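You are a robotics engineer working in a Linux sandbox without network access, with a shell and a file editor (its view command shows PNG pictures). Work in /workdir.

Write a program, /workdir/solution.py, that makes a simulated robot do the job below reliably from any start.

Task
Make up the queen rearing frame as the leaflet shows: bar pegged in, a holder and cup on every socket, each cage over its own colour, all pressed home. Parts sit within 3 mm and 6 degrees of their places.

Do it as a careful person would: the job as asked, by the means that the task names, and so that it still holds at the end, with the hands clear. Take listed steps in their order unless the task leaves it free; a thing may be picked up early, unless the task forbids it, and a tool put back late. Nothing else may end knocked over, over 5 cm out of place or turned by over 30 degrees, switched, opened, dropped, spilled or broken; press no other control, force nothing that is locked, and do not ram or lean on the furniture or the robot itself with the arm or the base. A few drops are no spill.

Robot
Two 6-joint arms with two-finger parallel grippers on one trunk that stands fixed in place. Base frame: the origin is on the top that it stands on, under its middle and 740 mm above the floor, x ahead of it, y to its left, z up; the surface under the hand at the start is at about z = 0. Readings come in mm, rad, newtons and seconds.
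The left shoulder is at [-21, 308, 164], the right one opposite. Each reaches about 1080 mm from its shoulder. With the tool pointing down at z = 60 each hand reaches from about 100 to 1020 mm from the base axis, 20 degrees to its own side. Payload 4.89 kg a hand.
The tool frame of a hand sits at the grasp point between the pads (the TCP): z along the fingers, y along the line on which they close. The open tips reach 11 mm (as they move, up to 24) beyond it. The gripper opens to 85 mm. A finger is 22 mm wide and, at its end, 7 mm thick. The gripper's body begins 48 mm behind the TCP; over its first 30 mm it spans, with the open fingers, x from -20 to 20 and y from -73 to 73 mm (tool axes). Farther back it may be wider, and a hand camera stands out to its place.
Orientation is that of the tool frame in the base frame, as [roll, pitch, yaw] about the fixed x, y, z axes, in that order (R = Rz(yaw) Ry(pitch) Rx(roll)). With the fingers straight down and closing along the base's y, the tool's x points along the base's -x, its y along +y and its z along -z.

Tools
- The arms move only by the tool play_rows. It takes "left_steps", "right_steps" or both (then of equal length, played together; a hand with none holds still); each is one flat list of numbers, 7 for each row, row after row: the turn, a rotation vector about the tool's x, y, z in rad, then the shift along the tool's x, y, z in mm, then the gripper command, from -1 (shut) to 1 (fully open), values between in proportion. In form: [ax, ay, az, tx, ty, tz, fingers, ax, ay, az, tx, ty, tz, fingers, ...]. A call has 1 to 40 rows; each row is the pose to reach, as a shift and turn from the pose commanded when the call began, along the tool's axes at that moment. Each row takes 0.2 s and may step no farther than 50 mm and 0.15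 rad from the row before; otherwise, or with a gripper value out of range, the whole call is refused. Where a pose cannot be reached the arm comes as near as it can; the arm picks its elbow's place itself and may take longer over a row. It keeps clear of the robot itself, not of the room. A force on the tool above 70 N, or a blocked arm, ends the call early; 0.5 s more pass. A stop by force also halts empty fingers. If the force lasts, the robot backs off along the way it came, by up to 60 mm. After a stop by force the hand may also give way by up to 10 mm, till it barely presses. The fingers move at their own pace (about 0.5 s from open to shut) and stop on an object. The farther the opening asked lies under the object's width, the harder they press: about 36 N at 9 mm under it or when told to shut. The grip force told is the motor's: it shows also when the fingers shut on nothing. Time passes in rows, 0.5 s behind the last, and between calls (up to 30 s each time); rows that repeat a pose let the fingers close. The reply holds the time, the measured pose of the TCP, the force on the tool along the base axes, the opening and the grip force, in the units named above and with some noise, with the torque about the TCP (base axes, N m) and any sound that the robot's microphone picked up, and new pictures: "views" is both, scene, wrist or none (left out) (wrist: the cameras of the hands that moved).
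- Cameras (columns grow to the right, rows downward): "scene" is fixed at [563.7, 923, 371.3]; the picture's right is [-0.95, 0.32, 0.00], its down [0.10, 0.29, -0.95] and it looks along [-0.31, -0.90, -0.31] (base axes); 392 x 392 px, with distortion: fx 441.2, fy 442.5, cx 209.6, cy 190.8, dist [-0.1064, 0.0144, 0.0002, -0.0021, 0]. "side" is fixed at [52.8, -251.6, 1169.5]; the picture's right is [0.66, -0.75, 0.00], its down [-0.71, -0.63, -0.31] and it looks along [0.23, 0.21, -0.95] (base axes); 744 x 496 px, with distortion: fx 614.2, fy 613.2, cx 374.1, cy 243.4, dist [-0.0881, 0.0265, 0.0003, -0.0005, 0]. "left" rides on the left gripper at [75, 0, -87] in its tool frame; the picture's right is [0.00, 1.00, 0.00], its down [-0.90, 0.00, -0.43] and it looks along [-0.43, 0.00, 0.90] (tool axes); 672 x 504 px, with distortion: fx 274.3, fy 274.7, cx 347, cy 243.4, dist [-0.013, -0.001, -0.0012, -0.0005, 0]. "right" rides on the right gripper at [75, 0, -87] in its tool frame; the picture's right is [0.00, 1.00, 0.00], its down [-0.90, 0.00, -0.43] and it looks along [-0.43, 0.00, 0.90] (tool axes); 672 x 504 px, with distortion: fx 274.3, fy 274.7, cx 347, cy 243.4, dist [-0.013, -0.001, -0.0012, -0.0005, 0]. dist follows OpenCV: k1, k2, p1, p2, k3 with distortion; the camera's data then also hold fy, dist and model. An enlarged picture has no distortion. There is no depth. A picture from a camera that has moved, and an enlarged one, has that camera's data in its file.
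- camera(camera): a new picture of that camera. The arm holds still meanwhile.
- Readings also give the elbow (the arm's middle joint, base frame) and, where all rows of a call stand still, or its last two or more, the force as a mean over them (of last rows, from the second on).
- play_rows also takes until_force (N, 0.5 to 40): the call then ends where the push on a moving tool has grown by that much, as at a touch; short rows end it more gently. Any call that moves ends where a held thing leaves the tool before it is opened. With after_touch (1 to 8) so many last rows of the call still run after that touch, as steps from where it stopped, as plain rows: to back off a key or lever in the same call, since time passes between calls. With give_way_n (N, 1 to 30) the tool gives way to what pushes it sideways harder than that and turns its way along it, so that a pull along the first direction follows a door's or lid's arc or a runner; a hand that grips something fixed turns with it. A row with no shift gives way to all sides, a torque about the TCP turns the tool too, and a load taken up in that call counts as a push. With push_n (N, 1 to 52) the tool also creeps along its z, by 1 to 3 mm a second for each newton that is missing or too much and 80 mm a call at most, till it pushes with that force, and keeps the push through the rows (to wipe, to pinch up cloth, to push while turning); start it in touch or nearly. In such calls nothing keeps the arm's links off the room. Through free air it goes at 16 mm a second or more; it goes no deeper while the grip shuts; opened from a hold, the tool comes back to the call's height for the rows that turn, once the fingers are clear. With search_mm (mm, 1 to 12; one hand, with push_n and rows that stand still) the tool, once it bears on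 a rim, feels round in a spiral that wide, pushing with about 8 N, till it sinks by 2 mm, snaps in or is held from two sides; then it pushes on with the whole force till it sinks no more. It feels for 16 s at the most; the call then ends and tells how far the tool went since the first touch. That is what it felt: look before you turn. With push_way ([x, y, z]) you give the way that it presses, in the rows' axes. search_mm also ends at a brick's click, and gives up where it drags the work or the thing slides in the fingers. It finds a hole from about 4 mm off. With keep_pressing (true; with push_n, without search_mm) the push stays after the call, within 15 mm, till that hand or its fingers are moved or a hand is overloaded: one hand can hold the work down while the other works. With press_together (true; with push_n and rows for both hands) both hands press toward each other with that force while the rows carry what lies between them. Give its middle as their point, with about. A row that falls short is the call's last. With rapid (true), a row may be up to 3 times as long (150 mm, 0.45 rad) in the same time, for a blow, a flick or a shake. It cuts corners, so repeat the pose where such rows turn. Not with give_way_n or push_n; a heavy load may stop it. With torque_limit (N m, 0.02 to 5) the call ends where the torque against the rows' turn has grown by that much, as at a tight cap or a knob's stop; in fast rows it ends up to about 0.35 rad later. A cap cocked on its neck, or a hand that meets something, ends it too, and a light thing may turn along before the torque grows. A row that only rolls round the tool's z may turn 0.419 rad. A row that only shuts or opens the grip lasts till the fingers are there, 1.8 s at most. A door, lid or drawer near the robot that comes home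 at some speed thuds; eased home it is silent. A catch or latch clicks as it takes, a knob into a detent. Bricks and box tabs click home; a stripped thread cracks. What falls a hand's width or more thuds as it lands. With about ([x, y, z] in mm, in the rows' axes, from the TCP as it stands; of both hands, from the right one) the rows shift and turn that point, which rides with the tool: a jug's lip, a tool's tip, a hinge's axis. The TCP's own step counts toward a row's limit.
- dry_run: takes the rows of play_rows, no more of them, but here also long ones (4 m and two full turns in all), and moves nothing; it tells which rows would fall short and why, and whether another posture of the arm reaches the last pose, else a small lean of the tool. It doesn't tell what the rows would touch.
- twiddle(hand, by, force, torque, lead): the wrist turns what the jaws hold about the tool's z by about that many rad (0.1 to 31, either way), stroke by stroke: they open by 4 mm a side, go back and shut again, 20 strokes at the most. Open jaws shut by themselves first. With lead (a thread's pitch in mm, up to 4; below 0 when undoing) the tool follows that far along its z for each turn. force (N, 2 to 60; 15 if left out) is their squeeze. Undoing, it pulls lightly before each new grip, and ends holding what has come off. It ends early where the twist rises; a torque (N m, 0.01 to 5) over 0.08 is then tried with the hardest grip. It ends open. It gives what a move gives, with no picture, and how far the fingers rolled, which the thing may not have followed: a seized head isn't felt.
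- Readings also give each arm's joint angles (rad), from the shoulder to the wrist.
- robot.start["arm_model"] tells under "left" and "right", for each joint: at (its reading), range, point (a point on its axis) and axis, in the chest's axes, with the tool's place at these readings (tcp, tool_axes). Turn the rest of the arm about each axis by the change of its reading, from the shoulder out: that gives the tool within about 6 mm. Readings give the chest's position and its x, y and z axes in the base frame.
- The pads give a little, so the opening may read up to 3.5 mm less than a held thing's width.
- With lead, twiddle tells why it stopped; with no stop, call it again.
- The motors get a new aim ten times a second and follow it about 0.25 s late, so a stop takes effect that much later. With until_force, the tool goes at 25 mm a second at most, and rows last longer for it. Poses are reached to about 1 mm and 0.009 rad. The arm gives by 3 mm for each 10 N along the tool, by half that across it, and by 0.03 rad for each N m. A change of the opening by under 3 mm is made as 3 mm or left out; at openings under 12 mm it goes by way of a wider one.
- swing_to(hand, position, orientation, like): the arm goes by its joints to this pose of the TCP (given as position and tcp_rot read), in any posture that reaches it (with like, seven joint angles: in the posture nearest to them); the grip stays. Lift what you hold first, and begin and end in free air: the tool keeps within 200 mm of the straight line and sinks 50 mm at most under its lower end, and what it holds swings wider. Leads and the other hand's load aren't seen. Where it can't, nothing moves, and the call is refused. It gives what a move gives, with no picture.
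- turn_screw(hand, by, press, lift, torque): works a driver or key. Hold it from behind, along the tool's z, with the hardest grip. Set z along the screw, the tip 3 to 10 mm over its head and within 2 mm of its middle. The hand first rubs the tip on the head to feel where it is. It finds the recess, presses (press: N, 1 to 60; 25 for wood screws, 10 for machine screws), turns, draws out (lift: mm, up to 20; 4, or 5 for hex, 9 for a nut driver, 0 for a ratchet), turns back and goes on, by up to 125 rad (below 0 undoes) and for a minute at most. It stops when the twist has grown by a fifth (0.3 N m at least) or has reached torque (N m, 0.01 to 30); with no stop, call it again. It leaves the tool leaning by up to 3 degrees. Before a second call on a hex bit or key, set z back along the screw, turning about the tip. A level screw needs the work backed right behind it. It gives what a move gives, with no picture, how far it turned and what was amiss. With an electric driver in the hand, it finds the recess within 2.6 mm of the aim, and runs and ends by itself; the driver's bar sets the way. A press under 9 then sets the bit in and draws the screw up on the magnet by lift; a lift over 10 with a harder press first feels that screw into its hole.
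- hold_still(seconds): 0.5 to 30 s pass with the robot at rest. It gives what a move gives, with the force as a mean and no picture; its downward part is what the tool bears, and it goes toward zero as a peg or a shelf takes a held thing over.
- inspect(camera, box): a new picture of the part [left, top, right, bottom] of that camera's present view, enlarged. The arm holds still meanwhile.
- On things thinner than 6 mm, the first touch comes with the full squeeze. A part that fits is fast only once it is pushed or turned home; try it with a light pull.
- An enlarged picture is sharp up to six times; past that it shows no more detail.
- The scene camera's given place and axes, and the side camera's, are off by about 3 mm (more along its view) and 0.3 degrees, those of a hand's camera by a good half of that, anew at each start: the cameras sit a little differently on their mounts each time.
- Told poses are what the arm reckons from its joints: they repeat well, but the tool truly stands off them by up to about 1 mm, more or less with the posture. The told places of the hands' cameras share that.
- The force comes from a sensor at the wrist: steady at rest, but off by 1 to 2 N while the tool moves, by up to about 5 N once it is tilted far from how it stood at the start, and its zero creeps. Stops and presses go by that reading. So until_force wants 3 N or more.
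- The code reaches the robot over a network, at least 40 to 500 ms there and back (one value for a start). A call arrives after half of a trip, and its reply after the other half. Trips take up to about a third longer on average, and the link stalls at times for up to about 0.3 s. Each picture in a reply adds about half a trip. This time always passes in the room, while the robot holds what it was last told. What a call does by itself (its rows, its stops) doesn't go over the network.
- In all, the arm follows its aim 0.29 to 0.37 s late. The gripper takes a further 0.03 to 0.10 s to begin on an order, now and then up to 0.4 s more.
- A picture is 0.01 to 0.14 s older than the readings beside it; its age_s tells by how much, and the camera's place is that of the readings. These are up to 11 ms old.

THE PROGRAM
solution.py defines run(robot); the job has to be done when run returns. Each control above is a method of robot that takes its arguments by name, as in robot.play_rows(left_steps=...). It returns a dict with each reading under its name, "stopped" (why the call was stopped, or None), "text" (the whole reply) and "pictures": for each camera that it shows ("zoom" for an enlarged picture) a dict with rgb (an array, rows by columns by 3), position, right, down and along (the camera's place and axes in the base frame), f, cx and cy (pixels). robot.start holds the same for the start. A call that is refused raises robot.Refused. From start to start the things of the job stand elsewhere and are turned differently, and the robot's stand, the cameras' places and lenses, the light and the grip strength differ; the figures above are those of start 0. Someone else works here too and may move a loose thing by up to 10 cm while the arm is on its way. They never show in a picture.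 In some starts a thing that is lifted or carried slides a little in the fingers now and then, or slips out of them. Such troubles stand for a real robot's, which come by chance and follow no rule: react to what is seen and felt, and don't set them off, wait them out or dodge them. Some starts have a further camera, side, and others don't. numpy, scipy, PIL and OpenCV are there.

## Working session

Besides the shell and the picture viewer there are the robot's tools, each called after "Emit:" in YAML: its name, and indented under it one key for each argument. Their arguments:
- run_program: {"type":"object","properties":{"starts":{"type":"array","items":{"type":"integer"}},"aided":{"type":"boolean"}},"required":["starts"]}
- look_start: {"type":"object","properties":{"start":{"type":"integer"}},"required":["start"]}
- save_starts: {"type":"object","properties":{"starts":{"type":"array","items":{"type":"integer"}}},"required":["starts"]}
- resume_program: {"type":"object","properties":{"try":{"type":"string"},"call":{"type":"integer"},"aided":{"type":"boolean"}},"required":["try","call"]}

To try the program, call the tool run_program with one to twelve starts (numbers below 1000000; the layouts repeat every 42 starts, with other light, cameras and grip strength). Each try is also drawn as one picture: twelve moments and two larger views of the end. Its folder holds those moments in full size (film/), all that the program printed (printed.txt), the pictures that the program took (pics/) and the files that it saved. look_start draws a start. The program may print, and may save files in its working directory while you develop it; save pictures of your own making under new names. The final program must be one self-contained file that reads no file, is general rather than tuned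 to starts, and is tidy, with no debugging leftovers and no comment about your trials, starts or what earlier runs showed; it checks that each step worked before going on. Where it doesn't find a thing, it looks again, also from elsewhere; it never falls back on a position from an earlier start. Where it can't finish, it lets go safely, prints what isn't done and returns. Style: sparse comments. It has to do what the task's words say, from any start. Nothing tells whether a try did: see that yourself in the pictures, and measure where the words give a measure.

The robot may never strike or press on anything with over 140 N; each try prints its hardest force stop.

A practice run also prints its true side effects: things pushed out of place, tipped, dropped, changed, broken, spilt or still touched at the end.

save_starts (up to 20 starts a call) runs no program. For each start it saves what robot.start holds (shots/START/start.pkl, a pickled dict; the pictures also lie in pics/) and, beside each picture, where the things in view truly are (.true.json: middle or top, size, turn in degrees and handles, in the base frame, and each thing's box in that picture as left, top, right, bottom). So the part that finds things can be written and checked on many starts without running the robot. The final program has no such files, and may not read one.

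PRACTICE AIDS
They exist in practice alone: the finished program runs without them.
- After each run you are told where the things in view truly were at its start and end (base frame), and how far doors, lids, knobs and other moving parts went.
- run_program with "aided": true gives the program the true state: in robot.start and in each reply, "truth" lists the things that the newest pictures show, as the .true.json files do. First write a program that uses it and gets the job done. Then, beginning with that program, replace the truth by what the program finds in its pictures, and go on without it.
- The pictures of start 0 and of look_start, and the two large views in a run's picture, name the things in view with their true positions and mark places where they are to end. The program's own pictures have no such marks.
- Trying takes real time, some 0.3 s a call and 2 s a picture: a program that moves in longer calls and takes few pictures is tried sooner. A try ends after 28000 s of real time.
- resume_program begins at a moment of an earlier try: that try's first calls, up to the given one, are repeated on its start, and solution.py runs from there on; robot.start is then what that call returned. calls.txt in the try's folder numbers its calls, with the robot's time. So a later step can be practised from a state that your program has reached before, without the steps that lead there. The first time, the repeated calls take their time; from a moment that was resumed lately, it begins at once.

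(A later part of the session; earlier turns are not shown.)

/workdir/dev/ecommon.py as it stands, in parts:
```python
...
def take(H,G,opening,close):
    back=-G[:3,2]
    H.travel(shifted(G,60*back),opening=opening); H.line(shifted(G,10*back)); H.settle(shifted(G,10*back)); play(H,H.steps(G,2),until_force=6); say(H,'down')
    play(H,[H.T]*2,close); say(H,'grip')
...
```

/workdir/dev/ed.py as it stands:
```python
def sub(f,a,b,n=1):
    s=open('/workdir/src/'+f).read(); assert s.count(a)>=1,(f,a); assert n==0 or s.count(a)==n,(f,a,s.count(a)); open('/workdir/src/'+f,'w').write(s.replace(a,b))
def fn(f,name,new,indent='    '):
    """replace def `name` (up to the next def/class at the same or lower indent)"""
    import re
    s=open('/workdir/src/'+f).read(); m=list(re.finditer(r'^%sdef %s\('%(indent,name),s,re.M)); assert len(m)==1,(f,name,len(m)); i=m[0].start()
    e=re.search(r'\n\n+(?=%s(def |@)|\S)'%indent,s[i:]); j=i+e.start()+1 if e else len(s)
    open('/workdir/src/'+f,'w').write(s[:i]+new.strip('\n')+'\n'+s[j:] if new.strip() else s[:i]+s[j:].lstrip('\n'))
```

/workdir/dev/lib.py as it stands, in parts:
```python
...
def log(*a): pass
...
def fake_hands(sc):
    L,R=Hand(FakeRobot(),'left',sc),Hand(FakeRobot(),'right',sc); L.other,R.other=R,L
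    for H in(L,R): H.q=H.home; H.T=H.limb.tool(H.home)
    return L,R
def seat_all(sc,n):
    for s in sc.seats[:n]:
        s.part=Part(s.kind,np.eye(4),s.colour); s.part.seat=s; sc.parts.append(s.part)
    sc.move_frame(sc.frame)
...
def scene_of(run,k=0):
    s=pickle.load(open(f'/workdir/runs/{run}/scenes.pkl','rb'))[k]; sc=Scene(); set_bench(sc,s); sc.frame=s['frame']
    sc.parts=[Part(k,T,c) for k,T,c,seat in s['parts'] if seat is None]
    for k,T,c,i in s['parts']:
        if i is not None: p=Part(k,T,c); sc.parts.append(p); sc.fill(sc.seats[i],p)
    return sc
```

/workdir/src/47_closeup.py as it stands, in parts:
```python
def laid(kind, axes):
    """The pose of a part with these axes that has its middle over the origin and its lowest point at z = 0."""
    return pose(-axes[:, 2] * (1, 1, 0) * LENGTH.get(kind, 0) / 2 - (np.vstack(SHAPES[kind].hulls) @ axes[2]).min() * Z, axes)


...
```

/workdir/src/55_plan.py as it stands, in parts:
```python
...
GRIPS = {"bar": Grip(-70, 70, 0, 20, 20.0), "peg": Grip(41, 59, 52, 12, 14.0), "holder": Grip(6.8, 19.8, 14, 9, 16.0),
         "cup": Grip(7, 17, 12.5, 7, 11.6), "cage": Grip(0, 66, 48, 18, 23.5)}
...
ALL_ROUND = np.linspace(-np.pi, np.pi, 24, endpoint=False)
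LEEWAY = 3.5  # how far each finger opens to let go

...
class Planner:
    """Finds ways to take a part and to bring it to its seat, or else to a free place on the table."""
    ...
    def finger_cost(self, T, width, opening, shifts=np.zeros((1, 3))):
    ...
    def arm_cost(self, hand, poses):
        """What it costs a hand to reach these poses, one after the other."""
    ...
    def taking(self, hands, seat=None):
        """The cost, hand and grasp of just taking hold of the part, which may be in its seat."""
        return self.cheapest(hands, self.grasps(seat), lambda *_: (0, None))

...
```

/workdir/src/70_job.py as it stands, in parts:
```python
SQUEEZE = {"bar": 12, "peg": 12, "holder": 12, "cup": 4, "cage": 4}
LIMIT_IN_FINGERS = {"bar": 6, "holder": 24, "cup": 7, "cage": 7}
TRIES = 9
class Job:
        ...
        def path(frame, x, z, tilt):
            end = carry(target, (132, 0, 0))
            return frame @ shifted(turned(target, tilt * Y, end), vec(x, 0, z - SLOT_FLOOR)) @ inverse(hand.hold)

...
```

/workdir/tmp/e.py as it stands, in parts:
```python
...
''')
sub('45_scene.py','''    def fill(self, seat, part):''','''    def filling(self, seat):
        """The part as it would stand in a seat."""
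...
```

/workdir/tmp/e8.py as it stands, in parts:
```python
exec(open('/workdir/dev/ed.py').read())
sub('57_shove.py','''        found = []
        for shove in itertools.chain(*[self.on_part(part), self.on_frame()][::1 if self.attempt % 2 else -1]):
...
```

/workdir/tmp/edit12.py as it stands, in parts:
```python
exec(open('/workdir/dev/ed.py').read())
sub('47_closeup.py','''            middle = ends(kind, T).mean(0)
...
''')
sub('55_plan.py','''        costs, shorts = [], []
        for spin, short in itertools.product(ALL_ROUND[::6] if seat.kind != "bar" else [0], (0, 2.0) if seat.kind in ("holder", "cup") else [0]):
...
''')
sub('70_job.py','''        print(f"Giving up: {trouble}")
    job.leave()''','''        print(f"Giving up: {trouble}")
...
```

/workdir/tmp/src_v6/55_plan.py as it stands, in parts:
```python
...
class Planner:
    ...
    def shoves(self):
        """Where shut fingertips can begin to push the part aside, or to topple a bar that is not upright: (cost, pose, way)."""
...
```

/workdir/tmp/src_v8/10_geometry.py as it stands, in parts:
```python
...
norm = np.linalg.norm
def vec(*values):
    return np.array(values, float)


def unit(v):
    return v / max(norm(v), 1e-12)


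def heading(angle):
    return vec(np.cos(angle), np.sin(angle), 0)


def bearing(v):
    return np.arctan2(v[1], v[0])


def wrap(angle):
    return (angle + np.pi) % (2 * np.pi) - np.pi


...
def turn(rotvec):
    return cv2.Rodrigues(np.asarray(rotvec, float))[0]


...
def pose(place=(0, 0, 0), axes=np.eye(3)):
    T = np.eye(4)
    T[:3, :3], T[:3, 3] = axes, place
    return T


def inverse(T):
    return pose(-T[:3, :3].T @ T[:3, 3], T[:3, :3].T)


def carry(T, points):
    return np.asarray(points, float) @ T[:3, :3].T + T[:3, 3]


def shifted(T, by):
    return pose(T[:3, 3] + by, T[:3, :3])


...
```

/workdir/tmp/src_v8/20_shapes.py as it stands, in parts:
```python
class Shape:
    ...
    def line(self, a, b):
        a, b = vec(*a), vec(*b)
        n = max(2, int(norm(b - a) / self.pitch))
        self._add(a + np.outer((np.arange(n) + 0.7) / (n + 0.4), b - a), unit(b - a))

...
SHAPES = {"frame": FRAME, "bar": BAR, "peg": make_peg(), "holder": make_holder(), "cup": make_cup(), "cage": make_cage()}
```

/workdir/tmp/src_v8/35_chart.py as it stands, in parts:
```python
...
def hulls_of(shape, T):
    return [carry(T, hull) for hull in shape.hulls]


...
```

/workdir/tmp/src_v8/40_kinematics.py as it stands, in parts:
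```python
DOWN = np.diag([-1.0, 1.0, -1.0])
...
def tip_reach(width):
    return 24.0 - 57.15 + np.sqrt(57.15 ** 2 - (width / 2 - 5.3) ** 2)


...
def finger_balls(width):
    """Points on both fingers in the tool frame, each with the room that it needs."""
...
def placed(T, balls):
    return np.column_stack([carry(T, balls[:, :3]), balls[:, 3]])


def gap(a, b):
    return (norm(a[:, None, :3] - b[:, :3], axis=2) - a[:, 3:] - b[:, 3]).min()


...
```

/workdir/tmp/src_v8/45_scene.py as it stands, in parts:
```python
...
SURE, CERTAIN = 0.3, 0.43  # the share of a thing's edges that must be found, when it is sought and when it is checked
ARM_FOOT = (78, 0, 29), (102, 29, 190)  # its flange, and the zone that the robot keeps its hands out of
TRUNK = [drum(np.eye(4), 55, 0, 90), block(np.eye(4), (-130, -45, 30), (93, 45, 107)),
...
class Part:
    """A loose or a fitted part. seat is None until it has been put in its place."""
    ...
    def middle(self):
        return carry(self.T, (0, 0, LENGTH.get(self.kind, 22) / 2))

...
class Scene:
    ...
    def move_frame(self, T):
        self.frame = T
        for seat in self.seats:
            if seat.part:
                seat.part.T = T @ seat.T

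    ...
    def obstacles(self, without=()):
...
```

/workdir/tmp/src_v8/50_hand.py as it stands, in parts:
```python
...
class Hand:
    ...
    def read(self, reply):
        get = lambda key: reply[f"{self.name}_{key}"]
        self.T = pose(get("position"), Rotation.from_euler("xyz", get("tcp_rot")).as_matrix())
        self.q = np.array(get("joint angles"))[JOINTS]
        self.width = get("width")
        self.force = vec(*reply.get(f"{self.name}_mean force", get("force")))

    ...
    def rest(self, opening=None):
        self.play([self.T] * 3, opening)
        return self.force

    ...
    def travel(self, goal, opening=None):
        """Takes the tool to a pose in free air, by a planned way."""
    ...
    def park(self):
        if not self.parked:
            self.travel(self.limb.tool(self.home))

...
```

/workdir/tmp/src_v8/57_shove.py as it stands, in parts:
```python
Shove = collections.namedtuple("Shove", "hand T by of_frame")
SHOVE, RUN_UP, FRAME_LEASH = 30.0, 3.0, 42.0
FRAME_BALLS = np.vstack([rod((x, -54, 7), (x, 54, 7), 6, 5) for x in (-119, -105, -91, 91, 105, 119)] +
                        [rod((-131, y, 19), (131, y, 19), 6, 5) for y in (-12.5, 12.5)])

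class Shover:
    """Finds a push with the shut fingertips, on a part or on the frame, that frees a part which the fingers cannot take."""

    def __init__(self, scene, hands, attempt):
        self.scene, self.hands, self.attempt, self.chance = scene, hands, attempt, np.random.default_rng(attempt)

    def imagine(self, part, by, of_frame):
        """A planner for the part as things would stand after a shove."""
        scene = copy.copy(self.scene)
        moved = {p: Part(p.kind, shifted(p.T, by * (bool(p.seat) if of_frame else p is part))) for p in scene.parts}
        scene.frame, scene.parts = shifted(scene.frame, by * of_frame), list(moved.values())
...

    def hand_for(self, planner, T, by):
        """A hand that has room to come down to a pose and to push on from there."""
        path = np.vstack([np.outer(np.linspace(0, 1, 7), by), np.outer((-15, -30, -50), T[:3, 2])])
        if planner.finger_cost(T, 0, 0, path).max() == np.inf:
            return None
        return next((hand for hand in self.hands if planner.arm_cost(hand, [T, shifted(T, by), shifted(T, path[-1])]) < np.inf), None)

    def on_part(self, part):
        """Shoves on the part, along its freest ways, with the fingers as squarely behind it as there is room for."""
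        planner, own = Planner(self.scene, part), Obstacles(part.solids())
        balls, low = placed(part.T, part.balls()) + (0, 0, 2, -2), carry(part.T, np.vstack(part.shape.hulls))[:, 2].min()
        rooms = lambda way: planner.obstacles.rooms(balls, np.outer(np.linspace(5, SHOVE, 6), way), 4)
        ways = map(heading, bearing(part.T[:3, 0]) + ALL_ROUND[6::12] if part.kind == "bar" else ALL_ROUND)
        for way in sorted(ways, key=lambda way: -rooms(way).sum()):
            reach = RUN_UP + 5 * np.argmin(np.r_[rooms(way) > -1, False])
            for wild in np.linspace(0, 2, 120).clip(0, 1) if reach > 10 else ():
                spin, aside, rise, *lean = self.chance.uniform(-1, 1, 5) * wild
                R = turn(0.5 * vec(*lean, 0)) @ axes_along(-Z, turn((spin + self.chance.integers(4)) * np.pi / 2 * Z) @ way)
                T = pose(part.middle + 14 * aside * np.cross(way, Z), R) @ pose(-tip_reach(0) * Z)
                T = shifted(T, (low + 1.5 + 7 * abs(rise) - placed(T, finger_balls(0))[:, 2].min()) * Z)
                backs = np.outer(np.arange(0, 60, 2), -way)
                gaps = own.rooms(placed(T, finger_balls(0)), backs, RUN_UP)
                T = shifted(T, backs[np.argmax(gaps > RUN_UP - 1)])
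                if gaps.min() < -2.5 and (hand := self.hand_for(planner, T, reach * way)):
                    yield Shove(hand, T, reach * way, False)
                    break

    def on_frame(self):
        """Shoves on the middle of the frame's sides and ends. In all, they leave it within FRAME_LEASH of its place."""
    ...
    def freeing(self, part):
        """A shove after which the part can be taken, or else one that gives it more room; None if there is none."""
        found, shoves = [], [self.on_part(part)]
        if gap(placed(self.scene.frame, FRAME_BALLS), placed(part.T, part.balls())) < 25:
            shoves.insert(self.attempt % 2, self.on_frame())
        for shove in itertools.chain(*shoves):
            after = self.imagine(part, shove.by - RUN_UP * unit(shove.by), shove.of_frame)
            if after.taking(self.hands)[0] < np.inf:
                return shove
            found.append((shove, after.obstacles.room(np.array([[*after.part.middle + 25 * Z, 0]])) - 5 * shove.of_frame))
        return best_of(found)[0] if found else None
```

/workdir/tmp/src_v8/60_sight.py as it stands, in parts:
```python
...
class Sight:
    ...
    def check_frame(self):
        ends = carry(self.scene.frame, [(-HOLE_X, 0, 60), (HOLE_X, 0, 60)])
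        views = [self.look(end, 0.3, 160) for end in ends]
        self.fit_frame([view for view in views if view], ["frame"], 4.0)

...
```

```bash
cd /workdir && cat runs/028_start0/printed.txt | cut -c1-260 | head -12; cat > tmp/d1.py <<'EOF'
import sys,re; sys.path.insert(0,'/workdir/dev')
from lib import *
D=pickle.load(open('runs/028_start0/dry.pkl','rb'))
print(D[10][-1])
foot=vec(60,420)
for name,az,off,tilt,roll,z,w,hw,Ts,oq,txt in D:
    if abs(az+0.8)>0.01: continue
    if not txt: print(name,az,off,tilt,z,'free'); continue
    m=re.search(r'rows? (\d+)',txt); i=int(m[1])-4
    if i<0: print(name,az,off,tilt,z,'early',txt[:80]); continue
    T=Ts[i]; b=placed(T,finger_balls(25)); r=norm(b[:,:2]-foot,axis=1)-b[:,3]
    hi=b[:,2]+b[:,3]>29
    print(name,az,off,tilt,z,'row',i,'tcp r',norm(T[:2,3]-foot).round(),'min r',r.min().round(1),'at z',b[r.argmin(),2].round(1),'min r hi',r[hi].min().round(1),txt[-60:])
EOF
python3 tmp/d1.py
```

```text
0 25.2 row 33, 34, 35, 36, 37, 38 (ro ow 33, 34, 35, 36, 37, 38 (row 33: the arm would meet the robot's body; short by 4.0 mm and 0.0 rad; no clear posture reaches the last pose from here)
25 25.2 row 33, 34, 35, 36, 37, 38 (ro ow 33, 34, 35, 36, 37, 38 (row 33: the arm would meet the robot's body; short by 4.0 mm and 0.0 rad; no clear posture reaches the last pose from here)
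55 25.2 row 33, 34, 35, 36, 37, 38 (ro ow 33, 34, 35, 36, 37, 38 (row 33: the arm would meet the robot's body; short by 4.0 mm and 0.0 rad; no clear posture reaches the last pose from here)
85 25.2 row 33, 34, 35, 36, 37, 38 (ro ow 33, 34, 35, 36, 37, 38 (row 33: the arm would meet the robot's body; short by 4.0 mm and 0.0 rad; no clear posture reaches the last pose from here)
0 60.5 row 35, 36, 37, 38 (row 35: th row 35, 36, 37, 38 (row 35: the arm would meet the robot's body; short by 3.0 mm and 0.0 rad; no clear posture reaches the last pose from here)
25 60.5 row 35, 36, 37, 38 (row 35: th row 35, 36, 37, 38 (row 35: the arm would meet the robot's body; short by 3.0 mm and 0.0 rad; no clear posture reaches the last pose from here)
55 60.5 row 35, 36, 37, 38 (row 35: th row 35, 36, 37, 38 (row 35: the arm would meet the robot's body; short by 3.0 mm and 0.0 rad; no clear posture reaches the last pose from here)
85 60.5 row 35, 36, 37, 38 (row 35: th row 35, 36, 37, 38 (row 35: the arm would meet the robot's body; short by 3.0 mm and 0.0 rad; no clear posture reaches the last pose from here)
row 24, 25, 26, 27, 28, 29, 30, 31, 32, 33, 34, 35, 36, 37, 38 (row 24: the arm would meet the robot's body; short by 4.0 mm and 0.0 rad; no clear posture reaches the last pose from here)
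left -0.8 -0.8 0.6 22 row 18 tcp r 129.0 min r 99.4 at z 8.8 min r hi 101.4 d 0.0 rad; no clear posture reaches the last pose from here)
left -0.8 -0.8 0.6 45 row 19 tcp r 127.0 min r 97.4 at z 31.8 min r hi 97.4 d 0.0 rad; no clear posture reaches the last pose from here)
left -0.8 -0.8 0.6 80 row 19 tcp r 127.0 min r 97.4 at z 66.8 min r hi 97.4 d 0.0 rad; no clear posture reaches the last pose from here)
left -0.8 -0.8 0.8 22 row 24 tcp r 117.0 min r 85.9 at z 13.5 min r hi 94.3 d 0.0 rad; no clear posture reaches the last pose from here)
left -0.8 -0.8 0.8 45 row 18 tcp r 129.0 min r 97.9 at z 36.5 min r hi 97.9 d 0.0 rad; no clear posture reaches the last pose from here)
left -0.8 -0.8 0.8 80 row 18 tcp r 129.0 min r 97.9 at z 71.5 min r hi 97.9 d 0.0 rad; no clear posture reaches the last pose from here)
left -0.8 -0.8 1.05 22 row 25 tcp r 115.0 min r 83.0 at z 19.8 min r hi 95.3 d 0.0 rad; no clear posture reaches the last pose from here)
left -0.8 -0.8 1.05 45 row 18 tcp r 129.0 min r 97.0 at z 42.8 min r hi 97.0 d 0.0 rad; no clear posture reaches the last pose from here)
left -0.8 -0.8 1.05 80 row 18 tcp r 129.0 min r 97.0 at z 77.8 min r hi 97.0 d 0.0 rad; no clear posture reaches the last pose from here)
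left -0.8 -0.4 0.6 22 row 27 tcp r 111.0 min r 83.3 at z 8.8 min r hi 97.4 d 0.0 rad; no clear posture reaches the last pose from here)
left -0.8 -0.4 0.6 45 row 19 tcp r 127.0 min r 99.2 at z 31.8 min r hi 99.2 d 0.0 rad; no clear posture reaches the last pose from here)
left -0.8 -0.4 0.6 80 row 19 tcp r 127.0 min r 99.2 at z 66.8 min r hi 99.2 d 0.0 rad; no clear posture reaches the last pose from here)
left -0.8 -0.4 0.8 22 row 28 tcp r 109.0 min r 79.2 at z 13.5 min r hi 97.2 d 0.0 rad; no clear posture reaches the last pose from here)
left -0.8 -0.4 0.8 45 row 18 tcp r 129.0 min r 99.1 at z 36.5 min r hi 99.1 d 0.0 rad; no clear posture reaches the last pose from here)
left -0.8 -0.4 0.8 80 row 18 tcp r 129.0 min r 99.1 at z 71.5 min r hi 99.1 d 0.0 rad; no clear posture reaches the last pose from here)
left -0.8 -0.4 1.05 22 row 28 tcp r 109.0 min r 77.9 at z 19.8 min r hi 94.6 d 0.0 rad; no clear posture reaches the last pose from here)
left -0.8 -0.4 1.05 45 row 17 tcp r 131.0 min r 99.8 at z 42.8 min r hi 99.8 d 0.0 rad; no clear posture reaches the last pose from here)
left -0.8 -0.4 1.05 80 row 18 tcp r 129.0 min r 97.8 at z 77.8 min r hi 97.8 d 0.0 rad; no clear posture reaches the last pose from here)
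left -0.8 0 0.6 22 row 29 tcp r 107.0 min r 85.4 at z 8.8 min r hi 100.0 d 0.0 rad; no clear posture reaches the last pose from here)
left -0.8 0 0.6 45 row 22 tcp r 121.0 min r 99.3 at z 31.8 min r hi 99.3 d 0.0 rad; no clear posture reaches the last pose from here)
left -0.8 0 0.6 80 row 22 tcp r 121.0 min r 99.3 at z 66.8 min r hi 99.3 d 0.0 rad; no clear posture reaches the last pose from here)
left -0.8 0 0.8 22 row 31 tcp r 103.0 min r 79.3 at z 13.5 min r hi 97.8 d 0.0 rad; no clear posture reaches the last pose from here)
left -0.8 0 0.8 45 row 21 tcp r 123.0 min r 99.1 at z 36.5 min r hi 99.1 d 0.0 rad; no clear posture reaches the last pose from here)
left -0.8 0 0.8 80 row 21 tcp r 123.0 min r 99.1 at z 71.5 min r hi 99.1 d 0.0 rad; no clear posture reaches the last pose from here)
left -0.8 0 1.05 22 row 31 tcp r 103.0 min r 78.0 at z 19.8 min r hi 95.2 d 0.0 rad; no clear posture reaches the last pose from here)
left -0.8 0 1.05 45 row 20 tcp r 125.0 min r 99.8 at z 42.8 min r hi 99.8 d 0.0 rad; no clear posture reaches the last pose from here)
left -0.8 0 1.05 80 row 21 tcp r 123.0 min r 97.8 at z 77.8 min r hi 97.8 d 0.0 rad; no clear posture reaches the last pose from here)
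left -0.8 0.4 0.6 22 row 18 tcp r 129.0 min r 101.1 at z 8.8 min r hi 115.2 d 0.0 rad; no clear posture reaches the last pose from here)
left -0.8 0.4 0.6 45 row 16 tcp r 133.0 min r 105.1 at z 31.8 min r hi 105.1 d 0.0 rad; no clear posture reaches the last pose from here)
left -0.8 0.4 0.6 80 row 20 tcp r 125.0 min r 97.2 at z 66.8 min r hi 97.2 d 0.0 rad; no clear posture reaches the last pose from here)
left -0.8 0.4 0.8 22 row 30 tcp r 105.0 min r 75.2 at z 13.5 min r hi 93.2 d 0.0 rad; no clear posture reaches the last pose from here)
left -0.8 0.4 0.8 45 row 19 tcp r 127.0 min r 97.1 at z 36.5 min r hi 97.1 d 0.0 rad; no clear posture reaches the last pose from here)
left -0.8 0.4 0.8 80 row 19 tcp r 127.0 min r 97.1 at z 71.5 min r hi 97.1 d 0.0 rad; no clear posture reaches the last pose from here)
left -0.8 0.4 1.05 22 row 30 tcp r 105.0 min r 73.9 at z 19.8 min r hi 90.6 d 0.0 rad; no clear posture reaches the last pose from here)
left -0.8 0.4 1.05 45 row 18 tcp r 129.0 min r 97.8 at z 42.8 min r hi 97.8 d 0.0 rad; no clear posture reaches the last pose from here)
left -0.8 0.4 1.05 80 row 19 tcp r 127.0 min r 95.8 at z 77.8 min r hi 95.8 d 0.0 rad; no clear posture reaches the last pose from here)
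left -0.8 0.8 0.6 22 row 1 tcp r 163.0 min r 133.4 at z 8.8 min r hi 134.2 d 0.0 rad; no clear posture reaches the last pose from here)
left -0.8 0.8 0.6 45 row 0 tcp r 165.0 min r 135.4 at z 31.8 min r hi 135.4 d 0.0 rad; no clear posture reaches the last pose from here)
left -0.8 0.8 0.6 80 row 4 tcp r 157.0 min r 127.4 at z 66.8 min r hi 127.4 d 0.0 rad; no clear posture reaches the last pose from here)
left -0.8 0.8 0.8 22 row 14 tcp r 137.0 min r 105.9 at z 13.5 min r hi 113.2 d 0.0 rad; no clear posture reaches the last pose from here)
left -0.8 0.8 0.8 45 row 13 tcp r 139.0 min r 107.9 at z 36.5 min r hi 107.9 d 0.0 rad; no clear posture reaches the last pose from here)
left -0.8 0.8 0.8 80 row 17 tcp r 131.0 min r 99.9 at z 71.5 min r hi 99.9 d 0.0 rad; no clear posture reaches the last pose from here)
left -0.8 0.8 1.05 22 row 27 tcp r 111.0 min r 79.1 at z 19.8 min r hi 91.3 d 0.0 rad; no clear posture reaches the last pose from here)
left -0.8 0.8 1.05 45 row 17 tcp r 131.0 min r 99.0 at z 42.8 min r hi 99.0 d 0.0 rad; no clear posture reaches the last pose from here)
left -0.8 0.8 1.05 80 row 18 tcp r 129.0 min r 97.0 at z 77.8 min r hi 97.0 d 0.0 rad; no clear posture reaches the last pose from here)
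right -0.8 -0.8 0.2 22 row 0 tcp r 165.0 min r 126.2 at z 99.2 min r hi 126.2 d 0.0 rad; no clear posture reaches the last pose from here)
right -0.8 -0.8 0.2 22 row 16 tcp r 133.0 min r 96.0 at z 69.4 min r hi 96.0 d 0.0 rad; no clear posture reaches the last pose from here)
right -0.8 -0.8 0.2 80 row 0 tcp r 165.0 min r 126.2 at z 157.2 min r hi 126.2 d 0.0 rad; no clear posture reaches the last pose from here)
right -0.8 -0.8 0.2 80 row 5 tcp r 155.0 min r 116.7 at z 147.2 min r hi 116.7 d 0.0 rad; no clear posture reaches the last pose from here)
right -0.8 -0.8 0.5 22 row 17 tcp r 131.0 min r 101.1 at z 47.8 min r hi 101.1 d 0.0 rad; no clear posture reaches the last pose from here)
right -0.8 -0.8 0.5 22 row 20 tcp r 125.0 min r 95.3 at z 47.8 min r hi 95.3 d 0.0 rad; no clear posture reaches the last pose from here)
right -0.8 -0.8 0.5 80 row 1 tcp r 163.0 min r 132.2 at z 105.8 min r hi 132.2 d 0.0 rad; no clear posture reaches the last pose from here)
right -0.8 -0.8 0.5 80 row 19 tcp r 127.0 min r 97.2 at z 105.8 min r hi 97.2 d 0.0 rad; no clear posture reaches the last pose from here)
right -0.8 -0.8 0.8 22 row 24 tcp r 117.0 min r 85.9 at z 13.5 min r hi 94.3 d 0.0 rad; no clear posture reaches the last pose from here)
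right -0.8 -0.8 0.8 22 row 24 tcp r 117.0 min r 85.9 at z 13.5 min r hi 94.3 d 0.0 rad; no clear posture reaches the last pose from here)
right -0.8 -0.8 0.8 80 row 18 tcp r 129.0 min r 97.9 at z 71.5 min r hi 97.9 d 0.0 rad; no clear posture reaches the last pose from here)
right -0.8 -0.8 0.8 80 row 18 tcp r 129.0 min r 97.9 at z 71.5 min r hi 97.9 d 0.0 rad; no clear posture reaches the last pose from here)
right -0.8 -0.8 1.05 22 row 26 tcp r 113.0 min r 81.0 at z 19.8 min r hi 93.3 d 0.0 rad; no clear posture reaches the last pose from here)
right -0.8 -0.8 1.05 22 row 26 tcp r 113.0 min r 81.0 at z 19.8 min r hi 93.3 d 0.0 rad; no clear posture reaches the last pose from here)
right -0.8 -0.8 1.05 80 row 18 tcp r 129.0 min r 97.0 at z 77.8 min r hi 97.0 d 0.0 rad; no clear posture reaches the last pose from here)
right -0.8 -0.8 1.05 80 row 18 tcp r 129.0 min r 97.0 at z 77.8 min r hi 97.0 d 0.0 rad; no clear posture reaches the last pose from here)
right -0.8 0 0.2 22 row 4 tcp r 157.0 min r 142.0 at z 1.1 min r hi 145.3 d 0.0 rad; no clear posture reaches the last pose from here)
right -0.8 0 0.2 22 early row 3, 4, 5, 6, 7, 8, 9, 10, 11, 12, 13, 14, 15, 16, 17, 18, 19, 20, 21, 22, 23,
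right -0.8 0 0.2 80 row 1 tcp r 163.0 min r 148.0 at z 59.1 min r hi 148.0 d 0.0 rad; no clear posture reaches the last pose from here)
right -0.8 0 0.2 80 early row 3, 4, 5, 6, 7, 8, 9, 10, 11, 12, 13, 14, 15, 16, 17, 18, 19, 20, 21, 22, 23,
right -0.8 0 0.5 22 row 21 tcp r 123.0 min r 102.7 at z 6.6 min r hi 115.1 d 0.0 rad; no clear posture reaches the last pose from here)
right -0.8 0 0.5 22 early row 3, 4, 5, 6, 7, 8, 9, 10, 11, 12, 13, 14, 15, 16, 17, 18, 19, 20, 21, 22, 23,
right -0.8 0 0.5 80 row 20 tcp r 125.0 min r 104.7 at z 64.6 min r hi 104.7 d 0.0 rad; no clear posture reaches the last pose from here)
right -0.8 0 0.5 80 early row 3, 4, 5, 6, 7, 8, 9, 10, 11, 12, 13, 14, 15, 16, 17, 18, 19, 20, 21, 22, 23,
right -0.8 0 0.8 22 row 31 tcp r 103.0 min r 79.3 at z 13.5 min r hi 97.8 d 0.0 rad; no clear posture reaches the last pose from here)
right -0.8 0 0.8 22 early row 3, 4, 5, 6, 7, 8, 9, 10, 11, 12, 13, 14, 15, 16, 17, 18, 19, 20, 21, 22, 23,
right -0.8 0 0.8 80 row 21 tcp r 123.0 min r 99.1 at z 71.5 min r hi 99.1 d 0.0 rad; no clear posture reaches the last pose from here)
right -0.8 0 0.8 80 early row 3, 4, 5, 6, 7, 8, 9, 10, 11, 12, 13, 14, 15, 16, 17, 18, 19, 20, 21, 22, 23,
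right -0.8 0 1.05 22 row 32 tcp r 101.0 min r 76.0 at z 19.8 min r hi 93.2 d 0.0 rad; no clear posture reaches the last pose from here)
right -0.8 0 1.05 22 early row 3, 4, 5, 6, 7, 8, 9, 10, 11, 12, 13, 14, 15, 16, 17, 18, 19, 20, 21, 22, 23,
right -0.8 0 1.05 80 row 21 tcp r 123.0 min r 97.8 at z 77.8 min r hi 97.8 d 0.0 rad; no clear posture reaches the last pose from here)
right -0.8 0 1.05 80 early row 3, 4, 5, 6, 7, 8, 9, 10, 11, 12, 13, 14, 15, 16, 17, 18, 19, 20, 21, 22, 23,
right -0.8 0.8 0.2 22 row 0 tcp r 165.0 min r 126.0 at z 99.2 min r hi 126.0 d 0.0 rad; no clear posture reaches the last pose from here)
right -0.8 0.8 0.2 22 early row 3, 4, 5, 6, 7, 8, 9, 10, 11, 12, 13, 14, 15, 16, 17, 18, 19, 20, 21, 22, 23,
right -0.8 0.8 0.2 80 row 0 tcp r 165.0 min r 126.0 at z 157.2 min r hi 126.0 d 0.0 rad; no clear posture reaches the last pose from here)
right -0.8 0.8 0.2 80 early row 3, 4, 5, 6, 7, 8, 9, 10, 11, 12, 13, 14, 15, 16, 17, 18, 19, 20, 21, 22, 23,
right -0.8 0.8 0.5 22 row 8 tcp r 149.0 min r 118.4 at z 47.8 min r hi 118.4 d 0.0 rad; no clear posture reaches the last pose from here)
right -0.8 0.8 0.5 22 early row 3, 4, 5, 6, 7, 8, 9, 10, 11, 12, 13, 14, 15, 16, 17, 18, 19, 20, 21, 22, 23,
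right -0.8 0.8 0.5 80 row 0 tcp r 165.0 min r 134.0 at z 105.8 min r hi 134.0 d 0.0 rad; no clear posture reaches the last pose from here)
right -0.8 0.8 0.5 80 early row 3, 4, 5, 6, 7, 8, 9, 10, 11, 12, 13, 14, 15, 16, 17, 18, 19, 20, 21, 22, 23,
right -0.8 0.8 0.8 22 row 26 tcp r 113.0 min r 81.9 at z 13.5 min r hi 90.4 d 0.0 rad; no clear posture reaches the last pose from here)
right -0.8 0.8 0.8 22 early row 3, 4, 5, 6, 7, 8, 9, 10, 11, 12, 13, 14, 15, 16, 17, 18, 19, 20, 21, 22, 23,
right -0.8 0.8 0.8 80 row 1 tcp r 163.0 min r 131.9 at z 71.5 min r hi 131.9 d 0.0 rad; no clear posture reaches the last pose from here)
right -0.8 0.8 0.8 80 early row 3, 4, 5, 6, 7, 8, 9, 10, 11, 12, 13, 14, 15, 16, 17, 18, 19, 20, 21, 22, 23,
right -0.8 0.8 1.05 22 row 27 tcp r 111.0 min r 79.1 at z 19.8 min r hi 91.3 d 0.0 rad; no clear posture reaches the last pose from here)
right -0.8 0.8 1.05 22 early row 3, 4, 5, 6, 7, 8, 9, 10, 11, 12, 13, 14, 15, 16, 17, 18, 19, 20, 21, 22, 23,
right -0.8 0.8 1.05 80 row 7 tcp r 151.0 min r 119.0 at z 77.8 min r hi 119.0 d 0.0 rad; no clear posture reaches the last pose from here)
right -0.8 0.8 1.05 80 early row 3, 4, 5, 6, 7, 8, 9, 10, 11, 12, 13, 14, 15, 16, 17, 18, 19, 20, 21, 22, 23,
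```

```bash
cd /workdir && ls -d runs/*start89 runs/*start5 runs/*start47 2>/dev/null; cat > tmp/d2.py <<'EOF'
import sys,time; sys.path.insert(0,'/workdir/dev')
from lib import *
import lib
if len(sys.argv)>2: lib.ARM_FOOT=(78,0,float(sys.argv[2])),(102,float(sys.argv[2]),190)
sc=scene_of(os.path.basename(glob.glob('runs/0*start89')[0])); hands=fake_hands(sc)
sc.parts=[p for p in sc.parts if p.kind in('cup','cage')]; seat_all(sc,7); seat=sc.seats[7]
foot=vec(60,420,0); az=float(sys.argv[1])
for gapmm in (0.5,3,8,15,25):
    row=''
    for yaw in np.arange(12)*np.pi/6:
        T=laid('holder',turn((az+yaw)*Z)@turn(np.pi/2*Y)); pts=carry(T,np.vstack(SHAPES['holder'].hulls))
        T=shifted(T,foot+(77+gapmm-(pts@heading(az)).min())*heading(az))
        p=Part('holder',T); sc.parts.append(p); t=time.time()
        c=Planner(sc,p).taking(hands)[0]
        row+=' %3.0f:%4.1f'%(norm((p.middle-foot)[:2]),c); sc.parts.pop()
    print(az,gapmm,row,flush=True)
EOF
nproc; (python3 tmp/d2.py -0.84 > tmp/o1 & python3 tmp/d2.py -0.84 32 > tmp/o2 & python3 tmp/d2.py 0 32 > tmp/o3 & python3 tmp/d2.py -1.5 32 > tmp/o4; wait); cat tmp/o1 tmp/o2 tmp/o3 tmp/o4
```

```text
runs/031_start5
runs/049_start89
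runs/050_start89
runs/051_start89
runs/052_start89
2
-0.84 0.5   88:10.0  89: inf  86: inf  86: inf  89: inf  90: inf  88: inf  90: inf  89: inf  86: inf  86: inf  89: inf
-0.84 3   91: 7.2  91: inf  89: inf  88: inf  92: inf  93: inf  91: inf  93: inf  92: inf  88: inf  89: inf  91: inf
-0.84 8   95: 4.5  96: inf  94: inf  93: 9.8  97: inf  98: inf  95: 8.1  98: inf  97: inf  93:11.4  94: inf  96: inf
-0.84 15  102: 1.6 103: 5.6 101: inf 100: 5.6 104:11.6 105: 8.1 102: 4.4 105:10.1 104:11.5 100: 5.9 101: inf 103: 4.7
-0.84 25  113: 1.3 113: 1.6 111: 5.3 110: 3.9 114: 5.6 115: 2.4 113: 2.1 115: 4.2 114: 3.7 110: 3.0 111: 6.4 113: 1.7
-0.84 0.5   88: 4.4  89: inf  86: inf  86: inf  89: inf  90: inf  88:10.8  90: inf  89: inf  86: inf  86: inf  89: inf
-0.84 3   91: 4.2  91: inf  89: inf  88: 9.5  92: inf  93: inf  91: 8.1  93: inf  92: inf  88:11.4  89: inf  91: inf
-0.84 8   95: 2.0  96: 7.4  94: inf  93: 6.3  97: inf  98:10.7  95: 4.6  98:12.4  97: inf  93: 6.3  94: inf  96: 5.4
-0.84 15  102: 1.4 103: 4.0 101: 7.1 100: 3.7 104: 8.3 105: 4.6 102: 2.1 105: 6.5 104: 6.3 100: 3.7 101: 8.3 103: 2.1
-0.84 25  113: 1.3 113: 1.4 111: 3.7 110: 3.9 114: 5.3 115: 2.0 113: 2.1 115: 3.7 114: 3.3 110: 3.0 111: 3.7 113: 1.2
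0.0 0.5   88: 6.6  89: inf  86: inf  86: inf  89: inf  90: inf  88: inf  90: inf  89: inf  86: inf  86: inf  89: inf
0.0 3   90: 4.6  91: inf  89: inf  88: inf  92: inf  93: inf  90: inf  93: inf  92: inf  88: inf  89: inf  91: inf
0.0 8   96: 3.4  96: 7.4  94: inf  93: inf  97: inf  98:12.2  96:11.3  98:12.1  97: inf  93: 6.9  94: inf  96: 7.5
0.0 15  102: 1.4 103: 4.0 101: 9.1 100: 8.2 104: 8.3 105: 6.5 102: 6.0 105: 6.5 104: 6.5 100: 4.4 101: 8.3 103: 4.4
0.0 25  112: 1.3 113: 1.4 111: 6.4 110: 3.8 114: 3.9 115: 3.8 112: 2.6 115: 3.0 114: 3.3 110: 3.0 111: 3.7 113: 1.2
-1.5 0.5   88: 6.5  89: inf  86: inf  86: inf  89: inf  90: inf  88:13.3  90: inf  89: inf  86: inf  86: inf  89: inf
-1.5 3   91: 4.6  91: inf  89: inf  88:11.8  92: inf  93: inf  91:10.2  93: inf  92: inf  88:13.5  89: inf  91: inf
-1.5 8   96: 4.0  96: 5.4  94: inf  93: 8.4  97: inf  98: inf  96: 6.7  98:10.8  97: inf  93: 8.3  94: inf  96: inf
-1.5 15  102: 1.4 103: 2.1 101: inf 100: 5.8 104: 6.3 105: inf 102: 4.1 105: 4.6 104: inf 100: 4.4 101: 6.3 103: 6.2
-1.5 25  113: 1.4 113: 1.5 111:12.8 110: 3.9 114: 3.3 115: 7.8 113: 1.6 115: 2.0 114: 4.4 110: 3.0 111: 3.7 113: 1.2
```

```bash
cd /workdir && cat > tmp/edit13.py <<'EOF'
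exec(open('/workdir/dev/ed.py').read())
sub('57_shove.py','''Shove = collections.namedtuple("Shove", "hand T by of_frame")''','''Shove = collections.namedtuple("Shove", "hand T by of_frame opening shut", defaults=[False, 0, 0])''')
sub('57_shove.py','''"""Finds a push with the shut fingertips, on a part or on the frame, that frees a part which the fingers cannot take."""''','''"""Finds a way to slide a part, or the frame, over the table, so that a part which the fingers cannot take comes free."""''')
fn('57_shove.py','hand_for','''
    def hand_for(self, planner, T, by, opening=0):
        """A hand that has room to come down to a pose and to go on from there."""
        path = np.vstack([np.outer(np.linspace(0, 1, 7), by), np.outer((-15, -30, -50), T[:3, 2])])
        if planner.finger_cost(T, 0, opening, path).max() == np.inf:
            return None
        return next((hand for hand in self.hands if planner.arm_cost(hand, [T, shifted(T, by), shifted(T, path[-1])]) < np.inf), None)
''')
sub('57_shove.py','''        balls, low = placed(part.T, part.balls()) + (0, 0, 2, -2), carry(part.T, np.vstack(part.shape.hulls))[:, 2].min()
        rooms = lambda way: planner.obstacles.rooms(balls, np.outer(np.linspace(5, SHOVE, 6), way), 4)
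        ways = map(heading, bearing(part.T[:3, 0]) + ALL_ROUND[6::12] if part.kind == "bar" else ALL_ROUND)
        for way in sorted(ways, key=lambda way: -rooms(way).sum()):
            reach = RUN_UP + 5 * np.argmin(np.r_[rooms(way) > -1, False])
''','''        low = np.vstack(hulls_of(part.shape, part.T))[:, 2].min()
        ways = map(heading, bearing(part.T[:3, 0]) + ALL_ROUND[6::12] if part.kind == "bar" else ALL_ROUND)
        for way in sorted(ways, key=lambda way: -free_run(planner, way)[1]):
            reach = RUN_UP + free_run(planner, way)[0]
''')
sub('57_shove.py','''                    yield Shove(hand, T, reach * way, False)
                    break
''','''                    yield Shove(hand, T, reach * way)
                    break

    def drags(self, part):
        """Low, rough grips across the part, however it lies, that draw it out backward. Those with the best bite come first."""
        planner, found = Planner(self.scene, part), []
        hull, width = np.vstack(hulls_of(part.shape, part.T)), GRIPS[part.kind].width
        for yaw, tilt in itertools.product(ALL_ROUND + self.chance.random(), (0.8, 0.95, 1.07)):
            R, way = turn(yaw * Z) @ turn(tilt * Y) @ DOWN, heading(yaw)
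            across = (hull - part.middle) @ R[:, 1]
            opening, backs = round(np.ptp(across) + 5), np.outer(np.arange(-10, 4), way)
            tips = vec(*part.middle[:2], hull[:, 2].min() + 0.5 + 11 * np.sin(tilt)) + (across.min() + across.max()) / 2 * R[:, 1]
            T, reach = pose(tips, R) @ pose(-tip_reach(width) * Z), free_run(planner, way)[0]
            if opening > width + 25 or reach < 10:
                continue
            free = planner.finger_cost(T, width, opening, backs) + planner.finger_cost(T, 0, width, backs) < np.inf
            T = shifted(T, backs[free.argmax()])
            depths = tip_reach(width) - carry(inverse(T), hull)[:, 2]
            bite = min(depths[side > side.max() - 1.5].max() for side in (across, -across))
            if free.any() and bite > 1:
                found.append((min(bite, 7) - 0.1 * opening, T, reach * way + Z, opening))
        for _, T, by, opening in sorted(found, key=lambda drag: -drag[0]):
            if hand := self.hand_for(planner, T, by, opening):
                yield Shove(hand, T, by, False, opening, width - SQUEEZE[part.kind])
''')
sub('57_shove.py','''

class Shover:''','''

def free_run(planner, way):
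    """How far the planner's part can slide that way, and a measure of the room round it as it does."""
    balls = placed(planner.part.T, planner.part.balls()) + (0, 0, 2, -2)
    rooms = planner.obstacles.rooms(balls, np.outer(np.linspace(5, SHOVE, 6), way), 4)
    return 5 * np.argmin(np.r_[rooms > -1, False]), rooms.sum()


class Shover:''')
sub('57_shove.py','''        found, shoves = [], [self.on_part(part)]
        if gap(placed(self.scene.frame, FRAME_BALLS), placed(part.T, part.balls())) < 25:
            shoves.insert(self.attempt % 2, self.on_frame())
''','''        found, shoves = [], collections.deque([self.on_part(part), self.drags(part)])
        if gap(placed(self.scene.frame, FRAME_BALLS), placed(part.T, part.balls())) < 25:
            shoves.append(self.on_frame())
        shoves.rotate(self.attempt - 1)
''')
sub('70_job.py','''SQUEEZE = {"bar": 12, "peg": 12, "holder": 12, "cup": 4, "cage": 4}
''','')
sub('55_plan.py','''LEEWAY = 3.5''','''SQUEEZE = {"bar": 12, "peg": 12, "holder": 12, "cup": 4, "cage": 4}
LEEWAY = 3.5''')
fn('70_job.py','shove','''
    def shove(self, hand, T, by, of_frame, opening, shut):
        log("   SHOVE", hand.name, T[:3, 3], T[:3, 2], by, of_frame, opening)
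        way, up, gone = unit(by), -T[:3, 2], 0
        hand.other.park()
        hand.travel(shifted(T, 50 * up), opening)
        if not hand.line(T, 8, until_force=5):
            hand.rest(shut)
            log("     shut", hand.width, hand.force, hand.T[:3, 3] - T[:3, 3])
            hand.line(shifted(T, by), 3, until_force=12 if of_frame else 5)
            log("     gone", hand.width, hand.force, hand.T[:3, 3] - T[:3, 3])
            gone = max((hand.T - T)[:3, 3] @ way - RUN_UP, 0)
            hand.rest(opening)
        hand.line(shifted(hand.T, 50 * up - 2 * way), 12)
        if of_frame:
            self.scene.move_frame(shifted(self.scene.frame, gone * way))
            self.scene.frame_shoved += gone * way
        self.sight.check_frame()
''')
sub('45_scene.py','(78, 0, 29), (102, 29, 190)','(78, 0, 31), (102, 31, 190)')
EOF
python3 tmp/edit13.py; cat > tmp/d3.py <<'EOF'
import sys,time; sys.path.insert(0,'/workdir/dev')
from lib import *
sc=scene_of('049_start89'); hands=fake_hands(sc); kind=sys.argv[2]
sc.parts=[p for p in sc.parts if p.kind in('cup','cage')]; seat_all(sc,7); seat=sc.seats[7]
foot=vec(60,420,0); az=float(sys.argv[1])
for gapmm in (0.5,3,8):
    row=''
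    for yaw in np.arange(12)*np.pi/6:
        T=laid(kind,turn((az+yaw)*Z)@turn(np.pi/2*Y)); pts=carry(T,np.vstack(SHAPES[kind].hulls))
        T=shifted(T,foot+(77+gapmm-(pts@heading(az)).min())*heading(az))
        p=Part(kind,T); sc.parts.append(p); t=time.time()
        s=next(Shover(sc,hands,1).drags(p),None)
        row+=' %s%2d/%+4.0f'%(s.hand.name[0],s.opening,wrap(bearing(s.by)-az)*57.3) if s else '     -   '; sc.parts.pop()
    print(kind,az,'%4.1f'%gapmm,row,round(time.time()-t,1),flush=True)
EOF
(for a in -0.84 0 -1.5; do python3 tmp/d3.py $a holder; done > tmp/o1 & for a in -0.84 0 0.7; do python3 tmp/d3.py $a cup; done > tmp/o2; wait); cat tmp/o1 tmp/o2
```

```text
holder -0.84  0.5      -        -        -        -        -        -        -        -        -        -        -        -    0.1
holder -0.84  3.0      -        -        -        -    l29/  +2     -        -        -    l29/  +2     -        -        -    0.1
holder -0.84  8.0  l22/  +2 l25/  +2 l29/  +2 l28/ -13 l29/  +2 l28/ +17 l22/  +2 l27/ -13 l29/  +2 l26/  +2 l29/  +2 l26/  +2 0.1
holder 0.0  0.5      -        -        -        -        -        -        -        -        -        -        -        -    0.1
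holder 0.0  3.0      -        -        -        -    l29/  -1     -        -        -    l29/  -1     -        -        -    0.1
holder 0.0  8.0  l21/  -1 l26/  -1 l29/  -1 l26/  -1 l29/  -1 l28/ +14 l21/  -1 l28/ -16 l29/  -1 l26/  -1 l28/ +14 l25/  -1 0.2
holder -1.5  0.5      -        -        -        -        -        -        -        -        -        -        -        -    0.1
holder -1.5  3.0      -        -        -        -    l29/ +10     -        -        -        -        -        -        -    0.1
holder -1.5  8.0  l22/  -5 l26/  -5     -    l27/  -5 l29/ +10 l27/ +10 l22/  -5     -    l29/  -5 l28/ +10 l29/ +10 l27/ +10 0.1
cup -0.84  0.5      -        -        -        -        -        -        -        -        -        -        -        -    0.1
cup -0.84  3.0      -        -        -        -        -        -        -        -        -        -        -        -    0.1
cup -0.84  8.0      -        -        -        -        -        -        -        -        -        -        -        -    0.1
cup 0.0  0.5      -        -        -        -        -        -        -        -        -        -        -        -    0.1
cup 0.0  3.0      -        -        -        -        -        -        -        -        -        -        -        -    0.1
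cup 0.0  8.0      -        -        -        -        -        -        -        -        -        -        -        -    0.2
cup 0.7  0.5      -        -        -        -        -        -        -        -        -        -        -        -    0.1
cup 0.7  3.0      -        -        -        -        -        -        -        -        -        -        -        -    0.1
cup 0.7  8.0      -        -        -        -        -        -        -        -        -        -        -        -    0.1
```

```bash
cd /workdir && cat > tmp/edit14.py <<'EOF'
exec(open('/workdir/dev/ed.py').read())
sub('45_scene.py','(78, 0, 31), (102, 31, 190)','(78, 0, 32), (102, 32, 190)')
sub('57_shove.py','planner, found = Planner(self.scene, part), []','planner, found = Planner(self.scene, part, 0.5), []')
sub('57_shove.py','(0.8, 0.95, 1.07)','(0.8, 0.95, 1.05, 1.12)')
sub('57_shove.py','bite > 1:','bite > 0.5:')
EOF
python3 tmp/edit14.py; (for a in -0.84 0 -1.5; do python3 tmp/d3.py $a holder; done > tmp/o1 & for a in -0.84 0 0.7; do python3 tmp/d3.py $a cup; done > tmp/o2; wait); cat tmp/o1 tmp/o2
```

```text
holder -0.84  0.5  l22/  +2 l25/  +2 l28/ -13 l28/ -13 l29/  +2 l22/ -28 l22/  +2 l27/ -13 l28/ -13 l26/  +2 l29/  +2 l22/ -28 0.1
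holder -0.84  3.0  l22/  +2 l25/  +2 l28/ -13 l28/ -13 l28/ +17 l22/ -28 l22/  +2 l27/ -13 l28/ -13 l26/  +2 l29/  +2 l22/ -28 0.1
holder -0.84  8.0  l22/  +2 l22/ +32 l28/ -13 l26/  +2 l28/ -13 l22/ -28 l22/  +2 l27/ -13 l26/ -28 l26/  +2 l29/  +2 l22/ -28 0.2
holder 0.0  0.5  l21/  -1 l26/  -1     -    l26/  -1 l28/ +14     -    l21/  -1 l21/ +29 l29/  -1 l26/  -1     -    l25/  -1 0.1
holder 0.0  3.0  l21/  -1 l21/ +29 l29/  -1 l26/  -1 l28/ +14 l25/  -1 l21/  -1 l21/ +29 l29/  -1 l26/  -1 l28/ +14 l25/  -1 0.1
holder 0.0  8.0  l21/  -1 l21/ +29 l29/  -1 l26/  -1 l28/ +14 l21/ -31 l21/  -1 l21/ +29 l28/ -16 l26/  -1 l28/ +14 l21/ -31 0.2
holder -1.5  0.5      -    l22/ +25     -    l28/ +10 l29/ +10 l27/ +10     -    l22/ +25 l28/ +10 l28/ +10     -        -    0.1
holder -1.5  3.0      -    l22/ +25     -    l28/ +10 l29/ +10 l27/ +10     -    l22/ +25 l28/ +10 l28/ +10 l27/ +25 l27/ +10 0.1
holder -1.5  8.0  l25/ +25 l22/ +25 l26/ +25 l28/ +10 l27/ +25 l29/ +25     -    l22/ +25 l28/ +10 l28/ +10 l27/ +25 l27/ +10 0.2
cup -0.84  0.5  l17/  +2 l21/  +2     -        -    l24/  +2     -        -        -    l24/ -13     -        -    l17/ -28 0.1
cup -0.84  3.0  l17/  +2 l21/  +2 l24/ -13 l24/ -13 l24/  +2 l17/ -28 l17/  +2 l23/ -13 l24/ -13 l22/  +2     -    l17/ -28 0.1
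cup -0.84  8.0  l17/  +2 l21/  +2 l24/ -13 l24/ -13 l24/  +2 l17/ -28 l17/  +2 l23/ -13 l24/ -13 l22/  +2 l24/  +2 l17/ -28 0.2
cup 0.0  0.5  l17/  -1     -        -        -        -        -        -        -        -        -        -        -    0.1
cup 0.0  3.0  l17/  -1     -        -        -    l24/  -1     -    l17/  -1     -    l24/  -1     -        -        -    0.1
cup 0.0  8.0  l17/  -1 l17/ +29 l24/  -1 l22/  -1 l24/  -1 l21/  -1 l17/  -1 l17/ +29 l24/  -1 l22/  -1 l24/  -1 l17/ -31 0.2
cup 0.7  0.5  l17/  +4 l21/  +4     -    l23/  +4 l24/  +4     -    l17/  +4     -    l24/ -11 l23/  +4     -    l19/ -11 0.1
cup 0.7  3.0  l17/  +4 l17/ +34 l24/ -11 l23/  +4 l24/  +4 l22/  +4 l17/  +4 l23/ -11 l24/ -11 l23/  +4 l24/  +4 l17/ -26 0.1
cup 0.7  8.0  l17/  +4 l17/ +34 l24/ -11 l23/ -11 l23/ +19 l17/ -26 l17/  +4 l17/ +34 l24/ -11 l23/  +4 l24/  +4 l17/ -26 0.2
```

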